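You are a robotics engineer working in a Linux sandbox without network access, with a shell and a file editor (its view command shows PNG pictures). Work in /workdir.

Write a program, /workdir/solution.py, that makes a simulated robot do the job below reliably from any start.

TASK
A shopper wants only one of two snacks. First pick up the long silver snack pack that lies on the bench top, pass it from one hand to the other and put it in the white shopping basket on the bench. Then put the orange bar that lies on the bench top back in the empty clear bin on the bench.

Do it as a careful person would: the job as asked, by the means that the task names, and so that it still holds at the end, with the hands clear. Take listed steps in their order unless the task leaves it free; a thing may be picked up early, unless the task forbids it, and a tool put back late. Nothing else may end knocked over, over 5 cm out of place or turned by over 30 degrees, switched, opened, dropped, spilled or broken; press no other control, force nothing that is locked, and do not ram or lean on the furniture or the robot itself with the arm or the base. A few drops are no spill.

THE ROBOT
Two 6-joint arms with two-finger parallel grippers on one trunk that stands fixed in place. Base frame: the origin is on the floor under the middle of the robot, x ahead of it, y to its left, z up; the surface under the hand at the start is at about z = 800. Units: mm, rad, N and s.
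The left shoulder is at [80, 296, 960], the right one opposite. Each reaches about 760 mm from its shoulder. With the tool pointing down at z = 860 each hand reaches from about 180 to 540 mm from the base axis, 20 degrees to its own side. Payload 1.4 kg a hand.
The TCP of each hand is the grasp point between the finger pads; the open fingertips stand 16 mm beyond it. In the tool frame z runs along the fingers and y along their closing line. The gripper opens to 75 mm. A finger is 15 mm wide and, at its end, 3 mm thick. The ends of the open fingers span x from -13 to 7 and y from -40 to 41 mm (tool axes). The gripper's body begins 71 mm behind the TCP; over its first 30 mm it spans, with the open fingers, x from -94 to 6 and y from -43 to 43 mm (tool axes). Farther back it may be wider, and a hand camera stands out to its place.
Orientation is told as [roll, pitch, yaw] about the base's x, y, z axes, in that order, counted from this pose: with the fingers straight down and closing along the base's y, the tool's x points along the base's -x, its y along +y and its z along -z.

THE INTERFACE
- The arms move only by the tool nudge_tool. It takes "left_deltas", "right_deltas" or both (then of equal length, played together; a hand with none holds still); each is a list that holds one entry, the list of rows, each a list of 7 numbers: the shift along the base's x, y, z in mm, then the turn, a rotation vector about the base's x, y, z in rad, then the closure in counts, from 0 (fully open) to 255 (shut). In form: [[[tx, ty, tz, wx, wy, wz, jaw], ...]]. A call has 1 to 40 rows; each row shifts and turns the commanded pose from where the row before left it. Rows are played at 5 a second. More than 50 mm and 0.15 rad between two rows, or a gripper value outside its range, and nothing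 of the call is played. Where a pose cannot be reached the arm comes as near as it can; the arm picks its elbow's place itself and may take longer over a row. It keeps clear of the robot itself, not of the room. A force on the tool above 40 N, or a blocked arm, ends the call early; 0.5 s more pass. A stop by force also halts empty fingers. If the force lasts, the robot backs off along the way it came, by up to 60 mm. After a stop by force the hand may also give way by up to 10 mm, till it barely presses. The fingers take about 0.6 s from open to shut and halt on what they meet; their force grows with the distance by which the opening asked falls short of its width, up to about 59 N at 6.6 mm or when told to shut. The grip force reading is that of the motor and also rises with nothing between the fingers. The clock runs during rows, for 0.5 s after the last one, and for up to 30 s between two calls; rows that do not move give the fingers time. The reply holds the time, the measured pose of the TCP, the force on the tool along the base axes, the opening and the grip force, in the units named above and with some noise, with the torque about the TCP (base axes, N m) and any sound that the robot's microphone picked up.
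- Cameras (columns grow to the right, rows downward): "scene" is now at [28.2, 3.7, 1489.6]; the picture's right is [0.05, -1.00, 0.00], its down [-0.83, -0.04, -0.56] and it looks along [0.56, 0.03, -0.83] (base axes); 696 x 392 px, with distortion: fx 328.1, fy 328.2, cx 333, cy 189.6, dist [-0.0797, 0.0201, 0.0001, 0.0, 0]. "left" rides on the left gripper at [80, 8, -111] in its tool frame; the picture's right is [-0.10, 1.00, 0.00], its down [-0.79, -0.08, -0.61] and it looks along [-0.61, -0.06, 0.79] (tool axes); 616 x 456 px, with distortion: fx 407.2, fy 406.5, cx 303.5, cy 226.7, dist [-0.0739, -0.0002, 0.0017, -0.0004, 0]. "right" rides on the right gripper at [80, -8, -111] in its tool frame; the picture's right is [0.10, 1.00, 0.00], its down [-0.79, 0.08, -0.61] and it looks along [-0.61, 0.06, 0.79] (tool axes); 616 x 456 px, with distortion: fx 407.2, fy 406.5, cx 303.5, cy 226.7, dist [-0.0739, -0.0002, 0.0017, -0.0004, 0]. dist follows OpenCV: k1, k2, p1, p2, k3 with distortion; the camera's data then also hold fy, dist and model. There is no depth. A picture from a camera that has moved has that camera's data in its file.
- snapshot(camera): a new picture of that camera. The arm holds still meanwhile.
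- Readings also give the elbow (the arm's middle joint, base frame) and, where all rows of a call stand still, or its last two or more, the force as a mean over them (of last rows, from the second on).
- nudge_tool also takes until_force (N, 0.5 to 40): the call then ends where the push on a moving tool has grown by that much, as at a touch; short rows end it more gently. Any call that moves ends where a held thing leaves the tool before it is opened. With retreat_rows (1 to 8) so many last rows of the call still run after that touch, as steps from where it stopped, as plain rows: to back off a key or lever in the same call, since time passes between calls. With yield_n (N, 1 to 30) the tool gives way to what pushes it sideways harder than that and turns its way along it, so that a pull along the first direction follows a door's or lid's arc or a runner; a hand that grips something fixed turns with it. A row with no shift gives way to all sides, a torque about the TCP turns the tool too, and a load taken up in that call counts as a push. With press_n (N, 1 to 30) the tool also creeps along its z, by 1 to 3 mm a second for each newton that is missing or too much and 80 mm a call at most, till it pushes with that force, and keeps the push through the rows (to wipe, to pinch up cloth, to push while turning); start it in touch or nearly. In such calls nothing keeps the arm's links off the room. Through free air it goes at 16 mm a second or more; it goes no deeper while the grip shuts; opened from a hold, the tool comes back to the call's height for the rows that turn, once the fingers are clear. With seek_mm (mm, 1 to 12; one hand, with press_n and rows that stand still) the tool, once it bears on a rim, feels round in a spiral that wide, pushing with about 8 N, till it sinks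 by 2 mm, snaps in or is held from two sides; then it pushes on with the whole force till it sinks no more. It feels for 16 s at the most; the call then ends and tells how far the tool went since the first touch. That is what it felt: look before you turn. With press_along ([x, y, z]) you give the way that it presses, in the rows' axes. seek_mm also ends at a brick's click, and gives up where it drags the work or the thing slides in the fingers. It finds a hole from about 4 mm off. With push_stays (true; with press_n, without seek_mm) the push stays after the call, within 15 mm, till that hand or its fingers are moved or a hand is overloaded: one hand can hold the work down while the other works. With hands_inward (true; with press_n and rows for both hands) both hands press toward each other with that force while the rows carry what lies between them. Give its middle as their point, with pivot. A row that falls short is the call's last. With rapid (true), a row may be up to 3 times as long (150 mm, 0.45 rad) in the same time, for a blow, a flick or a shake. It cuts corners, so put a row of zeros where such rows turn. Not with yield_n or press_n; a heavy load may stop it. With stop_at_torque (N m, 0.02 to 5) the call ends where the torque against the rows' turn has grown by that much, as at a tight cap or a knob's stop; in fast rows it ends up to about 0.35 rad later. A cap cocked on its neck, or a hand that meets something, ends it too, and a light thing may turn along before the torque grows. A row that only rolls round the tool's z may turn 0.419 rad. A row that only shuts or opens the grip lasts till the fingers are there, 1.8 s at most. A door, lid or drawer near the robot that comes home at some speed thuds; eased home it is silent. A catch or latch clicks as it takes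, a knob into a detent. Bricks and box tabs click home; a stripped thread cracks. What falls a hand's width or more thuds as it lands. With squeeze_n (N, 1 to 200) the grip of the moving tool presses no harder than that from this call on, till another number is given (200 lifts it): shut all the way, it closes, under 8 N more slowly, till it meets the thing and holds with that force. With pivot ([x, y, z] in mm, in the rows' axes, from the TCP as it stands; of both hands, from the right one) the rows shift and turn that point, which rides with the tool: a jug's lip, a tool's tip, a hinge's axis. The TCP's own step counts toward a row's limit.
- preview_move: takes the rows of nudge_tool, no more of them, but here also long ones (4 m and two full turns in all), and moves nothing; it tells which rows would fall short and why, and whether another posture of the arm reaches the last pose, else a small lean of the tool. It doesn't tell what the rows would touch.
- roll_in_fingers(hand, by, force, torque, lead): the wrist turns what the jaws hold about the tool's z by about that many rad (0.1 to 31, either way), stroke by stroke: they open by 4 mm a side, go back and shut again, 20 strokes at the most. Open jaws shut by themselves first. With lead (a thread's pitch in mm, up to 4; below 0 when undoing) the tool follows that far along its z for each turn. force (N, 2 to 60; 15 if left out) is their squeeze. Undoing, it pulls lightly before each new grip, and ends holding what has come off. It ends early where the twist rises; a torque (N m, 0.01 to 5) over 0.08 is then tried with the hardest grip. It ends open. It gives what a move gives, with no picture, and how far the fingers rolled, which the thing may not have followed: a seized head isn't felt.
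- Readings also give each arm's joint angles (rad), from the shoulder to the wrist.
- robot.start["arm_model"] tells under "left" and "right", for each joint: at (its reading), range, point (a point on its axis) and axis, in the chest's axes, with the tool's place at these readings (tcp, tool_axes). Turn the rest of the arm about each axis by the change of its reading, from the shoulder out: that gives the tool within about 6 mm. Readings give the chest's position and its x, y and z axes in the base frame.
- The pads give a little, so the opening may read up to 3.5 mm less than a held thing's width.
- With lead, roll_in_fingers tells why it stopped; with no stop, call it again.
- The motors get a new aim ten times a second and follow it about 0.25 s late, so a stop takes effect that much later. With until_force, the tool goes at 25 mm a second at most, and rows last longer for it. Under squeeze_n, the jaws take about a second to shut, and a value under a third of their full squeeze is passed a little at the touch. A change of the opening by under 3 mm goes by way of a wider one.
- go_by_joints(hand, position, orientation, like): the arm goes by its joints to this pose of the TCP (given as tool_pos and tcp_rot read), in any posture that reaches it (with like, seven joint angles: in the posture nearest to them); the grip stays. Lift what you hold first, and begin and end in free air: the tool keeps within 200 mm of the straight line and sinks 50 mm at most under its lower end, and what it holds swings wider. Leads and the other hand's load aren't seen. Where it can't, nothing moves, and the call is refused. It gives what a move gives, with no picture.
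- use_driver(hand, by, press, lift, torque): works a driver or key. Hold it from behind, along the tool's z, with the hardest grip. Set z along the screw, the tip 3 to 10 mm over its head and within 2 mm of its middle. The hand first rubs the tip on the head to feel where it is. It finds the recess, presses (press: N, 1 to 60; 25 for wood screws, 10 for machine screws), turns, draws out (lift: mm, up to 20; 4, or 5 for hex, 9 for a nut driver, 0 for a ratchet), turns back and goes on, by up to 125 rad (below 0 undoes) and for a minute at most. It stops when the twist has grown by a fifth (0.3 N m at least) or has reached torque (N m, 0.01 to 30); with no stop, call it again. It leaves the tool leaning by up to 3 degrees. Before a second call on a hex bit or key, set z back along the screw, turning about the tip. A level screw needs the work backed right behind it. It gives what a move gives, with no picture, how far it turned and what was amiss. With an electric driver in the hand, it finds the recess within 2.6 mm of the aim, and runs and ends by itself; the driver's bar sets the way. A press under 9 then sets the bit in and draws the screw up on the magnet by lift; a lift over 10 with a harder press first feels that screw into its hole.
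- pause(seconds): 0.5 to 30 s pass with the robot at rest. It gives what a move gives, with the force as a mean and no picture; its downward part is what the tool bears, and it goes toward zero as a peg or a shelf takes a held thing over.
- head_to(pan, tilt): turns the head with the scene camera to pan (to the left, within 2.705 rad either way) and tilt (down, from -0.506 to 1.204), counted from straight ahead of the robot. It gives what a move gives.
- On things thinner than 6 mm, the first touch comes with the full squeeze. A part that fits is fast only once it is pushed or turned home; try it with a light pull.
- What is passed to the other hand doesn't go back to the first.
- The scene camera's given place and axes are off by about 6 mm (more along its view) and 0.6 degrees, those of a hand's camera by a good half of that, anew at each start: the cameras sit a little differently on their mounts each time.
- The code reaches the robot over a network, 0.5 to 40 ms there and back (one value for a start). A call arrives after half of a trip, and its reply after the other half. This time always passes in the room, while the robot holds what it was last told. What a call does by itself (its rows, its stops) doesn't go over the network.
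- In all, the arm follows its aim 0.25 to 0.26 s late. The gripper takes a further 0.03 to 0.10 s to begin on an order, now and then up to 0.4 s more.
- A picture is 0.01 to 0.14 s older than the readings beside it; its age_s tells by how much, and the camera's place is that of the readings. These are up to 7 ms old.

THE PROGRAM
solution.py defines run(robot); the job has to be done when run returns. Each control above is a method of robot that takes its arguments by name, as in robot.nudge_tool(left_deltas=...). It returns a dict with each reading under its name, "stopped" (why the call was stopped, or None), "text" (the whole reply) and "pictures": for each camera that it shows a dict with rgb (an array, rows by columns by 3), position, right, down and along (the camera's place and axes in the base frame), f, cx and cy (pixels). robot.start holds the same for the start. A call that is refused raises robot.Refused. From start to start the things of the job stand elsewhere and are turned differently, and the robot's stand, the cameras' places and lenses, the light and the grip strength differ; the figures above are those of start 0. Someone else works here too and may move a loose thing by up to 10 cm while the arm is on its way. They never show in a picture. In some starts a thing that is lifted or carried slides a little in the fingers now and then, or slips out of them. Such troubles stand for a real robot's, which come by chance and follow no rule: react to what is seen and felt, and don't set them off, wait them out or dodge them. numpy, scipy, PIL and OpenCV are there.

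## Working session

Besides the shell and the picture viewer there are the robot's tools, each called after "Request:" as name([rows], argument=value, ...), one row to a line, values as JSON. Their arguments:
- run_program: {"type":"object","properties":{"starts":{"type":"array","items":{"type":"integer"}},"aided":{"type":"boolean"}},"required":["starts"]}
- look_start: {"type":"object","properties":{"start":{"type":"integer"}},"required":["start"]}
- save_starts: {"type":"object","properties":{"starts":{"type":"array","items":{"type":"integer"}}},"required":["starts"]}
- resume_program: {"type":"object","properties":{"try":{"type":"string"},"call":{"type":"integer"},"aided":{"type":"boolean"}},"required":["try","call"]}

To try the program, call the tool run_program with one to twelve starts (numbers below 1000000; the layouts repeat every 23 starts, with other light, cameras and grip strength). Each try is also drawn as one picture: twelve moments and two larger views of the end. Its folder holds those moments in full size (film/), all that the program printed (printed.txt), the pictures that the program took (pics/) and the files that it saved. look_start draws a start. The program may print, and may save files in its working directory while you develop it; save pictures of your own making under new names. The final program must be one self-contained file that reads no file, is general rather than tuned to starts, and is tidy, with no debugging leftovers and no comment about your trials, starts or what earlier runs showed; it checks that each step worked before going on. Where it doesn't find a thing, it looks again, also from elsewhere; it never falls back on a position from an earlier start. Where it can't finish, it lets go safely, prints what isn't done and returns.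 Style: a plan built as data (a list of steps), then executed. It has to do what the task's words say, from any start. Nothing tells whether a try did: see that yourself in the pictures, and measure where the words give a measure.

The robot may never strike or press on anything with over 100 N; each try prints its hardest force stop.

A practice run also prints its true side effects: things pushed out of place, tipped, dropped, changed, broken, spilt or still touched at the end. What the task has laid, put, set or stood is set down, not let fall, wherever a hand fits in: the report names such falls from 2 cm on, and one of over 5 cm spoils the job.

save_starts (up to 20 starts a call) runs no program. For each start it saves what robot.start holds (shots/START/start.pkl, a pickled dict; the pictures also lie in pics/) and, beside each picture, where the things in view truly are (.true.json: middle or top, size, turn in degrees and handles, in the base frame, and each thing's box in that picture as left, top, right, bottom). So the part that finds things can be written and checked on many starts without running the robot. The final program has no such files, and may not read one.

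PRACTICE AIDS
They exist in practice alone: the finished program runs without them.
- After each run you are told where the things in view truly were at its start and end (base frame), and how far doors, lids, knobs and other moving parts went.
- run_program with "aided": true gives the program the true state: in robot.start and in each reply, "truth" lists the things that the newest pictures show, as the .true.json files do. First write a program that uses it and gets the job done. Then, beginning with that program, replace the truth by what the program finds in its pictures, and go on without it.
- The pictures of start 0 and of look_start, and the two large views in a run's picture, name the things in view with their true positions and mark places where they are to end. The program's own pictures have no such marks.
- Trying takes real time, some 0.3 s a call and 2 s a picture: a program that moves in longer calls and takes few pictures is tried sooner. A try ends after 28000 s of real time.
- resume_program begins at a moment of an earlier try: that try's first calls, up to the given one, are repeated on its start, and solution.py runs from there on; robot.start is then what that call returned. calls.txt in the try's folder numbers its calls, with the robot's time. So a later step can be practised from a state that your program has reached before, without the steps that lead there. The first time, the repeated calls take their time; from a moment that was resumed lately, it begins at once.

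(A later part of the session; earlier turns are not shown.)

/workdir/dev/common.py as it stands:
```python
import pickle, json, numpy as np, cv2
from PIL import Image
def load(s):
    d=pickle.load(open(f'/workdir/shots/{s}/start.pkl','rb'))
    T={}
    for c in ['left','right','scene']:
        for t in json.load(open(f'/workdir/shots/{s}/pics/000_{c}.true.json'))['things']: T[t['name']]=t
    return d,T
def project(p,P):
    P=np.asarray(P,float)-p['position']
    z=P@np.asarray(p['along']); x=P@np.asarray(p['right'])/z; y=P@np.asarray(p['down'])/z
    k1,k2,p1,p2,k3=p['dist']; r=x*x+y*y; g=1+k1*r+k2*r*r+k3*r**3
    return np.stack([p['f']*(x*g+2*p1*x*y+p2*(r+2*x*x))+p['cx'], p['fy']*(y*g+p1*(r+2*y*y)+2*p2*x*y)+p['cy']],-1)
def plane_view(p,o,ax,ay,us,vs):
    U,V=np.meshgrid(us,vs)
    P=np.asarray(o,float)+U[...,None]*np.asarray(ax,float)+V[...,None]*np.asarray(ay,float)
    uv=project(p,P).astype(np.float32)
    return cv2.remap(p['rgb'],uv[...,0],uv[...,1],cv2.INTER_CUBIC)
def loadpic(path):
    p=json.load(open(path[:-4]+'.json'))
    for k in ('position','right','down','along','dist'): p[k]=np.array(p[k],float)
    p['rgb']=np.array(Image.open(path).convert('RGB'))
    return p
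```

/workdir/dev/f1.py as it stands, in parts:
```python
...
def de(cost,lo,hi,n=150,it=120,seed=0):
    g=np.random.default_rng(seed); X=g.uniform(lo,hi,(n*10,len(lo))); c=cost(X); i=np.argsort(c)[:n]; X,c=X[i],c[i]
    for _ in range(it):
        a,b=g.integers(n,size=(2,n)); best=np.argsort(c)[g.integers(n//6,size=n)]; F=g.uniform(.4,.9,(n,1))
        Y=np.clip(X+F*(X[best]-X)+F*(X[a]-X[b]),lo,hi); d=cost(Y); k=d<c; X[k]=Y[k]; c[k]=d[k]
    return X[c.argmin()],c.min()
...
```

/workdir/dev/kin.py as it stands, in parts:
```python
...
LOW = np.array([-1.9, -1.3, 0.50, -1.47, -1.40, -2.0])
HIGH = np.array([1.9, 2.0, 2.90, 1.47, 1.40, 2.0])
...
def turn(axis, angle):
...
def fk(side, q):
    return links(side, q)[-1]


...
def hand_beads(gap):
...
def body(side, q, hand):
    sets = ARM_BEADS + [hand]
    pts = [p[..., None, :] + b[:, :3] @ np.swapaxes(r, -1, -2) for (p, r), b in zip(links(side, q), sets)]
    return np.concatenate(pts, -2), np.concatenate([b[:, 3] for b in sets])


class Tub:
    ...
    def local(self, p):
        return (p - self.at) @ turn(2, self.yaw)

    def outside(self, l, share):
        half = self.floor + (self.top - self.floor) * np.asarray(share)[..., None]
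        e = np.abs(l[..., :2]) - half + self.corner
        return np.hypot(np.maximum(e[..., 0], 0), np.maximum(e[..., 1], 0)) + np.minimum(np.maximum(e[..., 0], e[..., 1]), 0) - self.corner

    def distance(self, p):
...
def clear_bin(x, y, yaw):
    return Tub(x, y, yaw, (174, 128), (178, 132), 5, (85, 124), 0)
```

Request:
run_program(starts=[19,3,1], aided=true)

```text
start 19: the program ran to its end; ended at 38 s after 31 calls; force stops 0; side effects: bench basket is still touched; picture: runs/007_start19/film.png
truly, at the start (base frame, mm): dried fish pack middle [410.0, -50.0, 810.0], turned -90.0 degrees; bench shopping basket middle [789.0, 250.0, 935.0], turned 65.0 degrees; crisp bar middle [410.0, -270.0, 814.0], turned -90.0 degrees; rose cake bin middle [687.0, -251.0, 862.0], turned -98.0 degrees; calculator middle [400.0, -550.0, 810.0], turned -90.0 degrees; bars key middle [642.0, -468.0, 880.0], slid to -0.0 (shut 0.0, open 3.0); bags key middle [642.0, -518.0, 880.0], slid to -0.0 (shut 0.0, open 3.0); second bench drawer middle [540.0, 154.0, 564.0], slid to 0.0 (shut 0.0, open 455.0); left basket handle middle [702.0, 60.0, 1077.0], turned to -0.0 degrees (shut 0.0, open 120.0)
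truly, at the end (base frame, mm): dried fish pack middle [410.0, -50.0, 810.0], turned -90.0 degrees; bench shopping basket middle [781.0, 245.0, 935.0], turned 63.0 degrees; crisp bar middle [410.0, -270.0, 814.0], turned -90.0 degrees; rose cake bin middle [687.0, -251.0, 862.0], turned -98.0 degrees; left basket handle middle [688.0, 58.0, 1077.0], turned to -0.0 degrees (shut 0.0, open 120.0); calculator middle [400.0, -550.0, 810.0], turned -90.0 degrees; bars key middle [642.0, -468.0, 880.0], slid to -0.0 (shut 0.0, open 3.0); right basket handle middle [875.0, 432.0, 1077.0], turned to -0.0 degrees (shut 0.0, open 120.0); bags key middle [642.0, -518.0, 880.0], slid to -0.0 (shut 0.0, open 3.0)
truly, parts that move: bars key slides from 0 (shut) to 3 (open) mm: -0 at the start, -0 to -0 on the way, -0 at the end; bags key slides from 0 (shut) to 3 (open) mm: -0 at the start, -0 to -0 on the way, -0 at the end; second bench drawer slides from 0 (shut) to 455 (open) mm: 0 at the start, 0 to 0 on the way, 0 at the end; left basket handle turns from 0 (shut) to 120 (open) degrees: -0 at the start, -0 to -0 on the way, -0 at the end; right basket handle turns from 0 (shut) to 120 (open) degrees: -0 at the start, -0 to -0 on the way, -0 at the end; right carton flap turns from 0 (shut) to 270 (open) degrees: 12 at the start, 12 to 12 on the way, 12 at the end
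   BASKET start [789.0, 250.0, 935.0] 65.0 0 [800.0, 1071.0]
[-45. 160.   0.] [-0.91  0.42  0.  ]
[-0.12  0.81  0.5   1.3   0.02  1.85] 4.0870439844568045
[-0.12  0.83  0.5   1.47  0.02  1.84] [ 591.61  280.01 1032.  ]
route 164.42439206761915 -20.683689422561415
9.1 left [ 596.1  273.6 1046.4] err [ 4.5 -6.4 14.4] [-0.01 -0.05 -0.02] F [5.6, -2.1, 3.1] gap 75.0 0.0 None []
10.5 left [ 624.8  275.2 1063.8] err [-0.2 -1.6  1.8] [-0.    0.01 -0.01] F [-1.3, -0.2, -0.9] gap 75.0 0.1 None []
   BASKET around [789.0, 250.0, 935.0] 65.0 0 [800.0, 1071.0]
15.9 left [ 625.2  276.6 1061.6] err [ 0.2 -0.2 -0.4] [-0.01 -0.    0.01] F [-4.8, 0.4, 0.2] gap 18.2 16.7 None []
   BASKET gripped [789.0, 250.0, 935.0] 65.0 0 [800.0, 1071.0]
18.4 left [ 574.9  281.5 1060.6] err [ 9.8  0.6 -1.4] [-0.01 -0.02  0.01] F [8.9, -1.7, 2.1] gap 18.2 17.6 None []
   BASKET pulled [739.0, 254.0, 935.0] 64.0 0 [800.0, 1071.0]
20.4 left [ 514.8  285.  1060.5] err [ 9.5 -0.  -1.5] [-0.01 -0.02 -0.  ] F [7.1, 0.0, 2.4] gap 18.2 16.9 None []
   BASKET pulled [679.0, 257.0, 935.0] 64.0 0 [800.0, 1071.0]
22.2 left [ 454.   288.  1060.1] err [ 8.6 -1.2 -1.9] [-0.01 -0.01 -0.01] F [6.1, 0.4, 1.0] gap 18.2 17.6 None []
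   BASKET pulled [618.0, 259.0, 935.0] 63.0 0 [800.0, 1071.0]
24.2 left [ 448.8  289.5 1060.8] err [ 3.4  0.3 -1.2] [-0.01 -0.   -0.  ] F [2.1, 0.2, 0.6] gap 74.5 0.0 None []
   BASKET released [618.0, 259.0, 935.0] 63.0 0 [800.0, 1071.0]
29.6 left [ 450.9  288.8 1063.5] err [ 5.5 -0.4  1.5] [-0.01 -0.02 -0.  ] F [1.0, 0.4, 0.4] gap 18.2 16.7 None []
   BASKET regrip [617.0, 260.0, 935.0] 63.0 0 [800.0, 1071.0]
31.4 left [ 496.5  286.2 1063.4] err [-8.8  1.2  1.4] [0.   0.02 0.  ] F [-7.1, 0.3, -0.4] gap 18.2 16.5 None []
   BASKET pushed [662.0, 255.0, 935.0] 63.0 0 [800.0, 1071.0]
33.4 left [ 554.8  281.3 1064. ] err [-10.3   0.4   2. ] [0.   0.02 0.  ] F [-8.8, 0.0, -0.9] gap 18.2 15.8 None []
   BASKET pushed [720.0, 250.0, 935.0] 63.0 0 [800.0, 1071.0]
35.3 left [ 615.7  276.8 1063.6] err [-9.3 -0.   1.6] [0.   0.03 0.  ] F [-3.0, -0.5, -0.3] gap 18.2 16.4 None []
   BASKET pushed [781.0, 245.0, 935.0] 63.0 0 [800.0, 1071.0]
37.3 left [ 624.3  275.7 1060.4] err [-0.7 -1.1 -1.6] [0. 0. 0.] F [0.2, 0.1, -0.3] gap 74.5 0.1 None []
38.2 left [ 593.4  279.9 1039.9] err [ 1.8 -0.1  7.9] [-0.   -0.02  0.  ] F [3.8, -1.0, 2.2] gap 74.5 0.0 None []
   BASKET end [781.0, 245.0, 935.0] 63.0 0 [800.0, 1071.0]

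start 3: the program ran to its end; ended at 38 s after 31 calls; force stops 0; side effects: bench basket was pushed out of place; picture: runs/007_start3/film.png
truly, at the start (base frame, mm): dried fish pack middle [360.0, 0.0, 810.0], turned -90.0 degrees; bench shopping basket middle [726.0, 315.0, 935.0], turned 0.0 degrees; crisp bar middle [360.0, -220.0, 814.0], turned -90.0 degrees; rose cake bin middle [688.0, -169.0, 862.0], turned -92.0 degrees; calculator middle [350.0, -500.0, 810.0], turned -90.0 degrees; bags key middle [592.0, -468.0, 880.0], slid to -0.0 (shut 0.0, open 3.0); left basket handle middle [517.0, 316.0, 1077.0], turned to -0.0 degrees (shut 0.0, open 120.0); crackers key middle [592.0, -517.0, 880.0], slid to -0.0 (shut 0.0, open 3.0); second bench drawer middle [490.0, 204.0, 564.0], slid to 0.0 (shut 0.0, open 455.0); price scale middle [761.0, -590.0, 992.0], turned -90.0 degrees
truly, at the end (base frame, mm): dried fish pack middle [360.0, 0.0, 810.0], turned -90.0 degrees; bench shopping basket middle [637.0, 318.0, 935.0], turned -1.0 degrees; crisp bar middle [360.0, -220.0, 814.0], turned -90.0 degrees; rose cake bin middle [688.0, -169.0, 862.0], turned -92.0 degrees; left basket handle middle [428.0, 323.0, 1077.0], turned to -0.0 degrees (shut 0.0, open 120.0); calculator middle [350.0, -500.0, 810.0], turned -90.0 degrees; bags key middle [592.0, -468.0, 880.0], slid to -0.0 (shut 0.0, open 3.0); crackers key middle [592.0, -517.0, 880.0], slid to -0.0 (shut 0.0, open 3.0); right basket handle middle [847.0, 313.0, 1077.0], turned to -0.0 degrees (shut 0.0, open 120.0); price scale middle [761.0, -590.0, 992.0], turned -90.0 degrees
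truly, parts that move: bags key slides from 0 (shut) to 3 (open) mm: -0 at the start, -0 to -0 on the way, -0 at the end; left basket handle turns from 0 (shut) to 120 (open) degrees: -0 at the start, -0 to -0 on the way, -0 at the end; crackers key slides from 0 (shut) to 3 (open) mm: -0 at the start, -0 to -0 on the way, -0 at the end; second bench drawer slides from 0 (shut) to 455 (open) mm: 0 at the start, 0 to 0 on the way, 0 at the end; right basket handle turns from 0 (shut) to 120 (open) degrees: -0 at the start, -0 to -0 on the way, -0 at the end; bars key slides from 0 (shut) to 3 (open) mm: -0 at the start, -0 to -0 on the way, -0 at the end; right carton flap turns from 0 (shut) to 270 (open) degrees: 12 at the start, 12 to 12 on the way, 12 at the end
   BASKET start [726.0, 315.0, 935.0] 0.0 0 [800.0, 1071.0]
[-243.     -5.47    0.  ] [-1. -0. -0.]
[-0.09  0.44  0.99  1.47  0.03  1.48] 0.9348648068961065
[-0.1   0.56  0.54  1.47  0.03  1.48] [ 539.77  302.5  1144.55]
route 1.9942815403512941 19.122918976610336
7.7 left [ 538.9  304.3 1148.4] err [-0.9  1.8  3.8] [-0.   -0.01  0.  ] F [-7.5, 0.8, -5.0] gap 75.0 0.0 None []
10.1 left [ 516.2  306.7 1103.9] err [33.2 -2.8 41.9] [-0.   -0.23 -0.02] F [7.3, -0.8, 14.0] gap 74.2 0.0 None []
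   BASKET around [726.0, 315.0, 935.0] 0.0 0 [800.0, 1071.0]
15.7 left [ 492.   308.2 1086.8] err [ 9.  -1.3 24.8] [ 0.   -0.1  -0.01] F [-5.2, -0.7, 2.4] gap 0.0 37.6 None []
   BASKET gripped [726.0, 315.0, 935.0] 0.0 0 [800.0, 1071.0]
17.6 left [ 456.7  307.8 1086.7] err [33.7 -0.4 24.7] [ 0.   -0.17 -0.02] F [7.3, 0.9, 6.6] gap 0.0 37.4 None []
   BASKET pulled [700.0, 315.0, 935.0] -1.0 0 [800.0, 1071.0]
19.5 left [ 399.4  306.5 1086.4] err [36.4 -0.3 24.4] [ 0.01 -0.18 -0.02] F [6.1, 1.1, 8.2] gap 0.0 37.6 None []
   BASKET pulled [642.0, 315.0, 935.0] 0.0 0 [800.0, 1071.0]
21.3 left [ 341.7  305.2 1086.5] err [38.7 -0.3 24.5] [ 0.01 -0.18 -0.02] F [7.4, 1.8, 8.4] gap 0.0 37.6 None []
   BASKET pulled [585.0, 312.0, 936.0] -1.0 0 [800.0, 1071.0]
23.3 left [ 332.4  306.2 1089.5] err [29.4  0.7 27.5] [ 0.01 -0.17 -0.01] F [1.4, 0.0, 8.7] gap 74.1 0.1 None []
   BASKET released [559.0, 313.0, 965.0] -1.0 10 [790.0, 1140.0]
28.7 left [ 336.8  306.4 1086.6] err [33.8  0.9 24.6] [ 0.01 -0.18 -0.01] F [2.1, -1.1, 4.1] gap 0.0 21.8 None []
   BASKET regrip [579.0, 312.0, 935.0] -1.0 0 [800.0, 1071.0]
30.5 left [ 347.2  307.4 1085.7] err [-15.8   0.6  23.7] [ 0.01 -0.04 -0.  ] F [-8.5, -2.2, 10.9] gap 0.0 21.5 None []
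   BASKET pushed [581.0, 313.0, 935.0] -1.0 0 [800.0, 1071.0]
32.4 left [ 403.5  314.  1086.3] err [-19.5   5.8  24.3] [ 0.03 -0.02  0.01] F [-8.7, -0.2, 9.2] gap 0.0 22.0 None []
   BASKET pushed [637.0, 318.0, 935.0] -1.0 0 [800.0, 1071.0]
34.2 left [ 481.3  309.4 1063.2] err [-1.7 -0.1  1.2] [ 0.   -0.01  0.  ] F [-7.2, 0.1, -5.6] gap 0.0 22.5 None []
   BASKET pushed [637.0, 318.0, 935.0] -1.0 0 [800.0, 1071.0]
36.6 left [ 481.2  308.9 1062.7] err [-1.8 -0.6  0.7] [ 0.01 -0.01 -0.  ] F [-0.1, -0.1, 0.0] gap 75.0 0.0 None []
38.2 left [ 538.3  302.9 1146.9] err [-1.5  0.4  2.3] [ 0. -0.  0.] F [-9.6, 1.1, -8.3] gap 75.0 0.0 None []
   BASKET end [637.0, 318.0, 935.0] -1.0 0 [800.0, 1071.0]

start 1: the program ran to its end; ended at 38 s after 31 calls; force stops 0; side effects: none; picture: runs/007_start1/film.png
truly, at the start (base frame, mm): dried fish pack middle [410.0, -50.0, 810.0], turned -90.0 degrees; bench shopping basket middle [774.0, 279.0, 935.0], turned 34.0 degrees; crisp bar middle [410.0, -270.0, 814.0], turned -90.0 degrees; rose cake bin middle [771.0, -215.0, 862.0], turned -104.0 degrees; calculator middle [400.0, -550.0, 810.0], turned -90.0 degrees; left basket handle middle [601.0, 161.0, 1077.0], turned to -0.0 degrees (shut 0.0, open 120.0); second bench drawer middle [540.0, 154.0, 564.0], slid to 0.0 (shut 0.0, open 455.0)
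truly, at the end (base frame, mm): dried fish pack middle [410.0, -50.0, 810.0], turned -90.0 degrees; bench shopping basket middle [769.0, 298.0, 935.0], turned 37.0 degrees; crisp bar middle [410.0, -270.0, 814.0], turned -90.0 degrees; rose cake bin middle [771.0, -215.0, 862.0], turned -104.0 degrees; left basket handle middle [601.0, 174.0, 1077.0], turned to -0.0 degrees (shut 0.0, open 120.0); calculator middle [400.0, -550.0, 810.0], turned -90.0 degrees; right basket handle middle [938.0, 423.0, 1077.0], turned to -0.0 degrees (shut 0.0, open 120.0); right carton flap middle [485.0, 695.0, 1214.0], turned to 12.0 degrees (shut 0.0, open 270.0)
truly, parts that move: left basket handle turns from 0 (shut) to 120 (open) degrees: -0 at the start, -0 to -0 on the way, -0 at the end; second bench drawer slides from 0 (shut) to 455 (open) mm: 0 at the start, 0 to 0 on the way, 0 at the end; right basket handle turns from 0 (shut) to 120 (open) degrees: -0 at the start, -0 to -0 on the way, -0 at the end; right carton flap turns from 0 (shut) to 270 (open) degrees: 12 at the start, 12 to 12 on the way, 12 at the end
   BASKET start [774.0, 279.0, 935.0] 34.0 0 [800.0, 1071.0]
[-185.  160.    0.] [-0.56  0.83  0.  ]
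[ 0.06  0.66  0.62  1.42  0.03 -0.57] 2.954844999319484
[ 0.06  0.75  0.5   1.47  0.03 -0.58] [ 538.53  307.08 1053.6 ]
route 3.236357056719151 9.894174947525414
8.9 left [ 565.5  312.1 1064.8] err [27.   5.  11.2] [ 0.01 -0.12  0.01] F [-12.6, 0.4, -9.1] gap 74.9 0.1 None []
9.7 left [ 533.7  310.2 1053.6] err [ 2.5  2.  -8.4] [-0.    0.01  0.01] F [10.9, 1.1, 5.5] gap 74.9 0.0 None []
   BASKET around [774.0, 279.0, 935.0] 34.0 0 [800.0, 1071.0]
15.3 left [ 532.9  308.6 1061.8] err [ 1.7  0.4 -0.2] [ 0.   -0.01 -0.02] F [6.5, 1.4, 4.9] gap 16.4 17.0 None []
   BASKET gripped [772.0, 280.0, 935.0] 34.0 0 [800.0, 1071.0]
17.3 left [ 482.2  307.2 1060.2] err [11.  -2.8 -1.8] [-0.   -0.03 -0.01] F [8.5, 0.5, 2.2] gap 16.4 16.9 None []
   BASKET pulled [724.0, 285.0, 935.0] 36.0 0 [800.0, 1071.0]
19.3 left [ 421.7  311.2 1059.8] err [10.5 -0.5 -2.2] [-0.   -0.02  0.  ] F [6.8, -0.2, 1.9] gap 16.4 16.5 None []
   BASKET pulled [664.0, 293.0, 935.0] 37.0 0 [800.0, 1071.0]
21.3 left [ 359.2  314.1 1059.7] err [ 8.   0.6 -2.3] [-0.   -0.01  0.01] F [6.3, 0.1, 1.8] gap 16.4 16.0 None []
   BASKET pulled [602.0, 297.0, 935.0] 37.0 0 [800.0, 1071.0]
23.3 left [ 353.2  313.5 1059.4] err [ 2.  -0.  -2.6] [-0.  0.  0.] F [1.2, 0.1, 0.0] gap 74.9 0.1 None []
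   BASKET released [602.0, 297.0, 935.0] 37.0 0 [800.0, 1071.0]
28.9 left [ 353.2  312.1 1060.3] err [ 2.  -1.4 -1.7] [-0.01 -0.   -0.01] F [0.6, -1.4, -0.3] gap 16.4 16.2 None []
   BASKET regrip [602.0, 297.0, 935.0] 37.0 0 [800.0, 1071.0]
30.9 left [ 397.3  313.2 1059.5] err [-13.9   1.5  -2.5] [-0.    0.04 -0.01] F [-6.9, 0.3, 0.5] gap 16.4 17.1 None []
   BASKET pushed [645.0, 300.0, 935.0] 37.0 0 [800.0, 1071.0]
32.9 left [ 456.9  310.6 1059.7] err [-14.3   0.6  -2.3] [-0.    0.04 -0.01] F [-9.0, 0.1, -0.2] gap 16.4 16.5 None []
   BASKET pushed [704.0, 299.0, 935.0] 37.0 0 [800.0, 1071.0]
34.9 left [ 524.3  309.2 1063.6] err [-6.9  1.   1.6] [ 0.01  0.01 -0.01] F [-14.3, -0.3, -0.9] gap 16.4 17.0 None []
   BASKET pushed [769.0, 298.0, 935.0] 37.0 0 [800.0, 1071.0]
36.8 left [ 527.7  309.7 1063.1] err [-3.5  1.5  1.1] [ 0.  0. -0.] F [-6.2, 0.0, -4.1] gap 74.9 0.1 None []
37.6 left [ 550.1  308.9 1062.1] err [11.6  1.8  8.5] [ 0.01 -0.07 -0.  ] F [-11.0, -0.2, -7.0] gap 74.9 0.1 None []
   BASKET end [769.0, 298.0, 935.0] 37.0 0 [800.0, 1071.0]
```

```bash
cd /workdir/dev && cat > f2.py <<'E'
from f1 import *
hand=hand_beads(48)
for s in range(23):
    d,T=load(s); b=T['rose cake bin']; B=clear_bin(*b['centre'][:2],np.radians(b['yaw']+90))
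    o=f"{s:2d} {b['centre'][:2]} {b['yaw']:5.0f}"
    for al,off in((0,0),(.35,10),(.35,30),(.55,25)):
        def ev(q):
            P,r=body('right',q,hand); cl=(B.distance(P)-r).min(1); fl=(P[...,2]-804-r).min(1)
            p,R=fk('right',q); R=R@turn(1,al-np.pi/2)
            C=np.array([[x,y,z+off] for x in(-12,12) for y in(-13,13) for z in(-60,60)])
            Q=p[:,None]+C@R.transpose(0,2,1); l=B.local(Q); ins=-B.outside(l,0.).max(1)
            return cl,ins,np.minimum(fl,Q[...,2].min(1)-804),Q[...,2].mean(1)-818
        def cost(X):
            cl,ins,lo,ce=ev(X)
            return 20*np.maximum(18-cl,0)+10*np.maximum(18-ins,0)+10*np.maximum(-lo,0)+ce
        al=-al
        x,c=de(cost,LOW,HIGH)
        o+=f' | {np.array(ev(x[None])).ravel()[2:].round()} {x[4:]}'
    print(o,flush=True)
E
python3 f2.py
cat > r1.py <<'E'
from common import *
ims=[]
for s,z in((6,800),(6,1060),(12,800)):
    d,T=load(s)
    xs=np.arange(1250,100,-2.5); ys=np.arange(1000,-1000,-2.5) if z==800 else np.arange(1200,0,-2.5)
    im=plane_view(d['pictures']['scene'],[0,0,z],[0,1,0],[1,0,0],ys,xs).copy()
    for x in range(200,1201,100):
        for y in range(-900,1200,100):
            cv2.circle(im,(int((ys[0]-y)/2.5),int((1250-x)/2.5)),2 if x%500==0 and y%500==0 else 1,(255,0,0),-1)
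    ims.append(im)
Image.fromarray(np.hstack(ims[:2])).save('o.png')
for s in (10,14,20): print(load(s)[1]['right carton flap'])
E
python3 r1.py
```

```text
 0 [742.0, -163.0]    76 | [0. 9.] [0. 2.] | [-0.  8.] [-0.29 -2.  ] | [0. 6.] [-0.3 -2. ] | [-0.  7.] [0.46 2.  ]
 1 [771.0, -215.0]  -104 | [ 0. 14.] [ 0.04 -2.  ] | [0. 8.] [0.32 2.  ] | [0. 8.] [-0.26 -2.  ] | [ 0. 10.] [-0.4 -2. ]
 2 [669.0, -170.0]   -90 | [0. 2.] [ 0.06 -1.26] | [-0.  2.] [-0.39 -1.97] | [-0.  1.] [-0.37 -1.97] | [-0.  1.] [-0.56 -1.99]
 3 [688.0, -169.0]   -92 | [0. 3.] [ 0.03 -1.12] | [0. 2.] [-0.38 -1.99] | [0. 1.] [-0.37 -2.  ] | [0. 1.] [-0.56 -1.99]
 4 [725.0, -283.0]   100 | [0. 9.] [0.03 1.94] | [-0.  4.] [0.36 2.  ] | [0. 2.] [-0.35 -2.  ] | [0. 1.] [-0.56 -1.97]
 5 [723.0, -231.0]  -105 | [0. 5.] [0.05 1.95] | [0. 4.] [-0.36 -2.  ] | [0. 1.] [0.37 1.99] | [0. 1.] [-0.55 -2.  ]
 6 [787.0, -178.0]   -79 | [ 0. 15.] [-0.11  1.4 ] | [ 0. 15.] [-0.05 -1.99] | [ 0. 14.] [-0.07 -2.  ] | [ 0. 18.] [-0.07 -2.  ]
 7 [790.0, -260.0]   -85 | [ 0. 14.] [ 0.14 -1.46] | [ 0. 13.] [-0.17 -2.  ] | [ 0. 11.] [-0.2 -2. ] | [-0. 15.] [0.22 2.  ]
 8 [695.0, -254.0]    97 | [0. 3.] [ 0.07 -1.47] | [0. 2.] [0.38 1.99] | [0. 1.] [-0.37 -1.99] | [0. 1.] [-0.56 -1.99]
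 9 [794.0, -200.0]   -72 | [ 0. 14.] [ 0.23 -1.57] | [ 0. 14.] [-0.12 -2.  ] | [ 0. 13.] [0.1 2. ] | [ 0. 16.] [-0.19 -2.  ]
10 [719.0, -220.0]   -90 | [0. 6.] [ 0.03 -1.34] | [0. 4.] [-0.36 -2.  ] | [0. 2.] [0.35 2.  ] | [0. 1.] [-0.56 -2.  ]
11 [688.0, -318.0]    91 | [0. 2.] [ 0.06 -1.51] | [0. 2.] [-0.4 -1.9] | [0. 1.] [0.38 1.94] | [0. 1.] [0.57 1.94]
12 [790.0, -191.0]   -66 | [ 0. 15.] [ 0.16 -1.69] | [ 0. 14.] [0.12 2.  ] | [0. 9.] [-0.24 -2.  ] | [ 0. 16.] [0.19 2.  ]
13 [684.0, -280.0]  -109 | [0. 2.] [ 0.04 -0.76] | [-0.  2.] [-0.39 -1.97] | [0. 1.] [-0.38 -1.95] | [0. 1.] [-0.57 -1.95]
14 [669.0, -170.0]   -90 | [0. 2.] [ 0.06 -1.26] | [-0.  2.] [-0.39 -1.97] | [-0.  1.] [-0.37 -1.97] | [-0.  1.] [-0.56 -1.99]
15 [769.0, -270.0]   -90 | [ 0. 12.] [ 0.05 -1.37] | [0. 9.] [0.3 2. ] | [0. 8.] [-0.27 -2.  ] | [0. 7.] [-0.48 -2.  ]
16 [723.0, -234.0]   107 | [0. 6.] [ 0.06 -1.67] | [-0.  4.] [0.36 2.  ] | [0. 2.] [-0.36 -2.  ] | [0. 1.] [-0.56 -1.99]
17 [672.0, -188.0]    83 | [0. 2.] [-0.05  2.  ] | [0. 2.] [-0.39 -1.95] | [0. 1.] [0.37 1.95] | [0. 1.] [-0.56 -1.99]
18 [772.0, -170.0]  -104 | [ 0. 12.] [-0.04  2.  ] | [ 0. 11.] [-0.28 -2.  ] | [0. 8.] [0.26 2.  ] | [ 0. 11.] [-0.36 -2.  ]
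19 [687.0, -251.0]   -98 | [0. 2.] [-0.06  2.  ] | [0. 2.] [-0.39 -1.97] | [-0.  1.] [-0.37 -1.96] | [0. 1.] [-0.56 -1.98]
20 [768.0, -222.0]   114 | [ 0. 11.] [-0.03 -1.89] | [0. 8.] [-0.32 -2.  ] | [ 0. 10.] [0.21 2.  ] | [ 0. 15.] [0.2 2. ]
21 [719.0, -220.0]   -90 | [0. 6.] [ 0.03 -1.34] | [0. 4.] [-0.36 -2.  ] | [0. 2.] [0.35 2.  ] | [0. 1.] [-0.56 -2.  ]
22 [819.0, -220.0]   -90 | [ 0. 36.] [-0.01  0.01] | [ 1. 42.] [ 0.3  -1.06] | [ 2. 30.] [-0.14  1.5 ] | [ 7. 34.] [ 0.11 -1.66]
{'name': 'right carton flap', 'centre': [485.0, 695.0, 1214.0], 'moves': 'turns', 'axis': [-1.0, 0.0, 0.0], 'pivot': [485.0, 710.0, 1277.0], 'now': 12.0, 'shut_open': [0.0, 270.0], 'box': [-33, 87, 119, 173]}
{'name': 'right carton flap', 'centre': [435.0, 745.0, 1214.0], 'moves': 'turns', 'axis': [-1.0, 0.0, 0.0], 'pivot': [435.0, 760.0, 1277.0], 'now': 12.0, 'shut_open': [0.0, 270.0], 'box': [-33, -13, 34, 74]}
{'name': 'right carton flap', 'centre': [485.0, 695.0, 1214.0], 'moves': 'turns', 'axis': [-1.0, 0.0, 0.0], 'pivot': [485.0, 710.0, 1277.0], 'now': 12.0, 'shut_open': [0.0, 270.0], 'box': [-36, 6, 82, 103]}
```

View /workdir/dev/o.png

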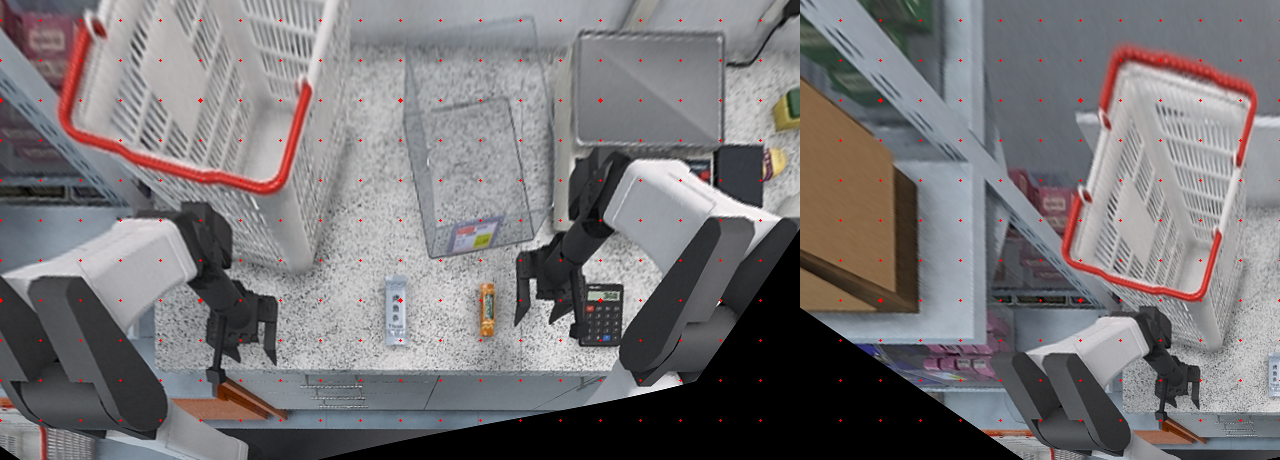

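```bash
cd /workdir/dev && cat > b3.py <<'E'
from common import *
acc=[];lab=[];side=[]
for s in range(40):
    d,T=load(s); b=T['rose cake bin']; a=np.radians(b['yaw']+90); p=d['pictures']['scene']
    ax=np.array([np.cos(a),np.sin(a),0]); ay=np.array([-np.sin(a),np.cos(a),0])
    if s in(0,9,13,18,20,14):
        im=plane_view(p,[*b['centre'][:2],803],ax,ay,np.arange(-225,225),np.arange(-160,160))
        for x in(-175,175):
            for y in(-130,130): cv2.circle(im,(x+225,y+160),1,(255,0,0),-1)
        l=plane_view(p,np.array([*b['centre'][:2],800])-175*ax,ay,[0,0,1],np.arange(-225,225),np.arange(110,-10,-1))
        for y in range(-100,101,50):
            for z in(0,50,100): cv2.circle(l,(y+225,110-z),1,(255,0,0),-1)
        acc.append(np.vstack([im,l]))
Image.fromarray(np.vstack([np.hstack(acc[:3]),np.hstack(acc[3:])])).save('o.png')
E
python3 b3.py
```

```text
(no output)
```

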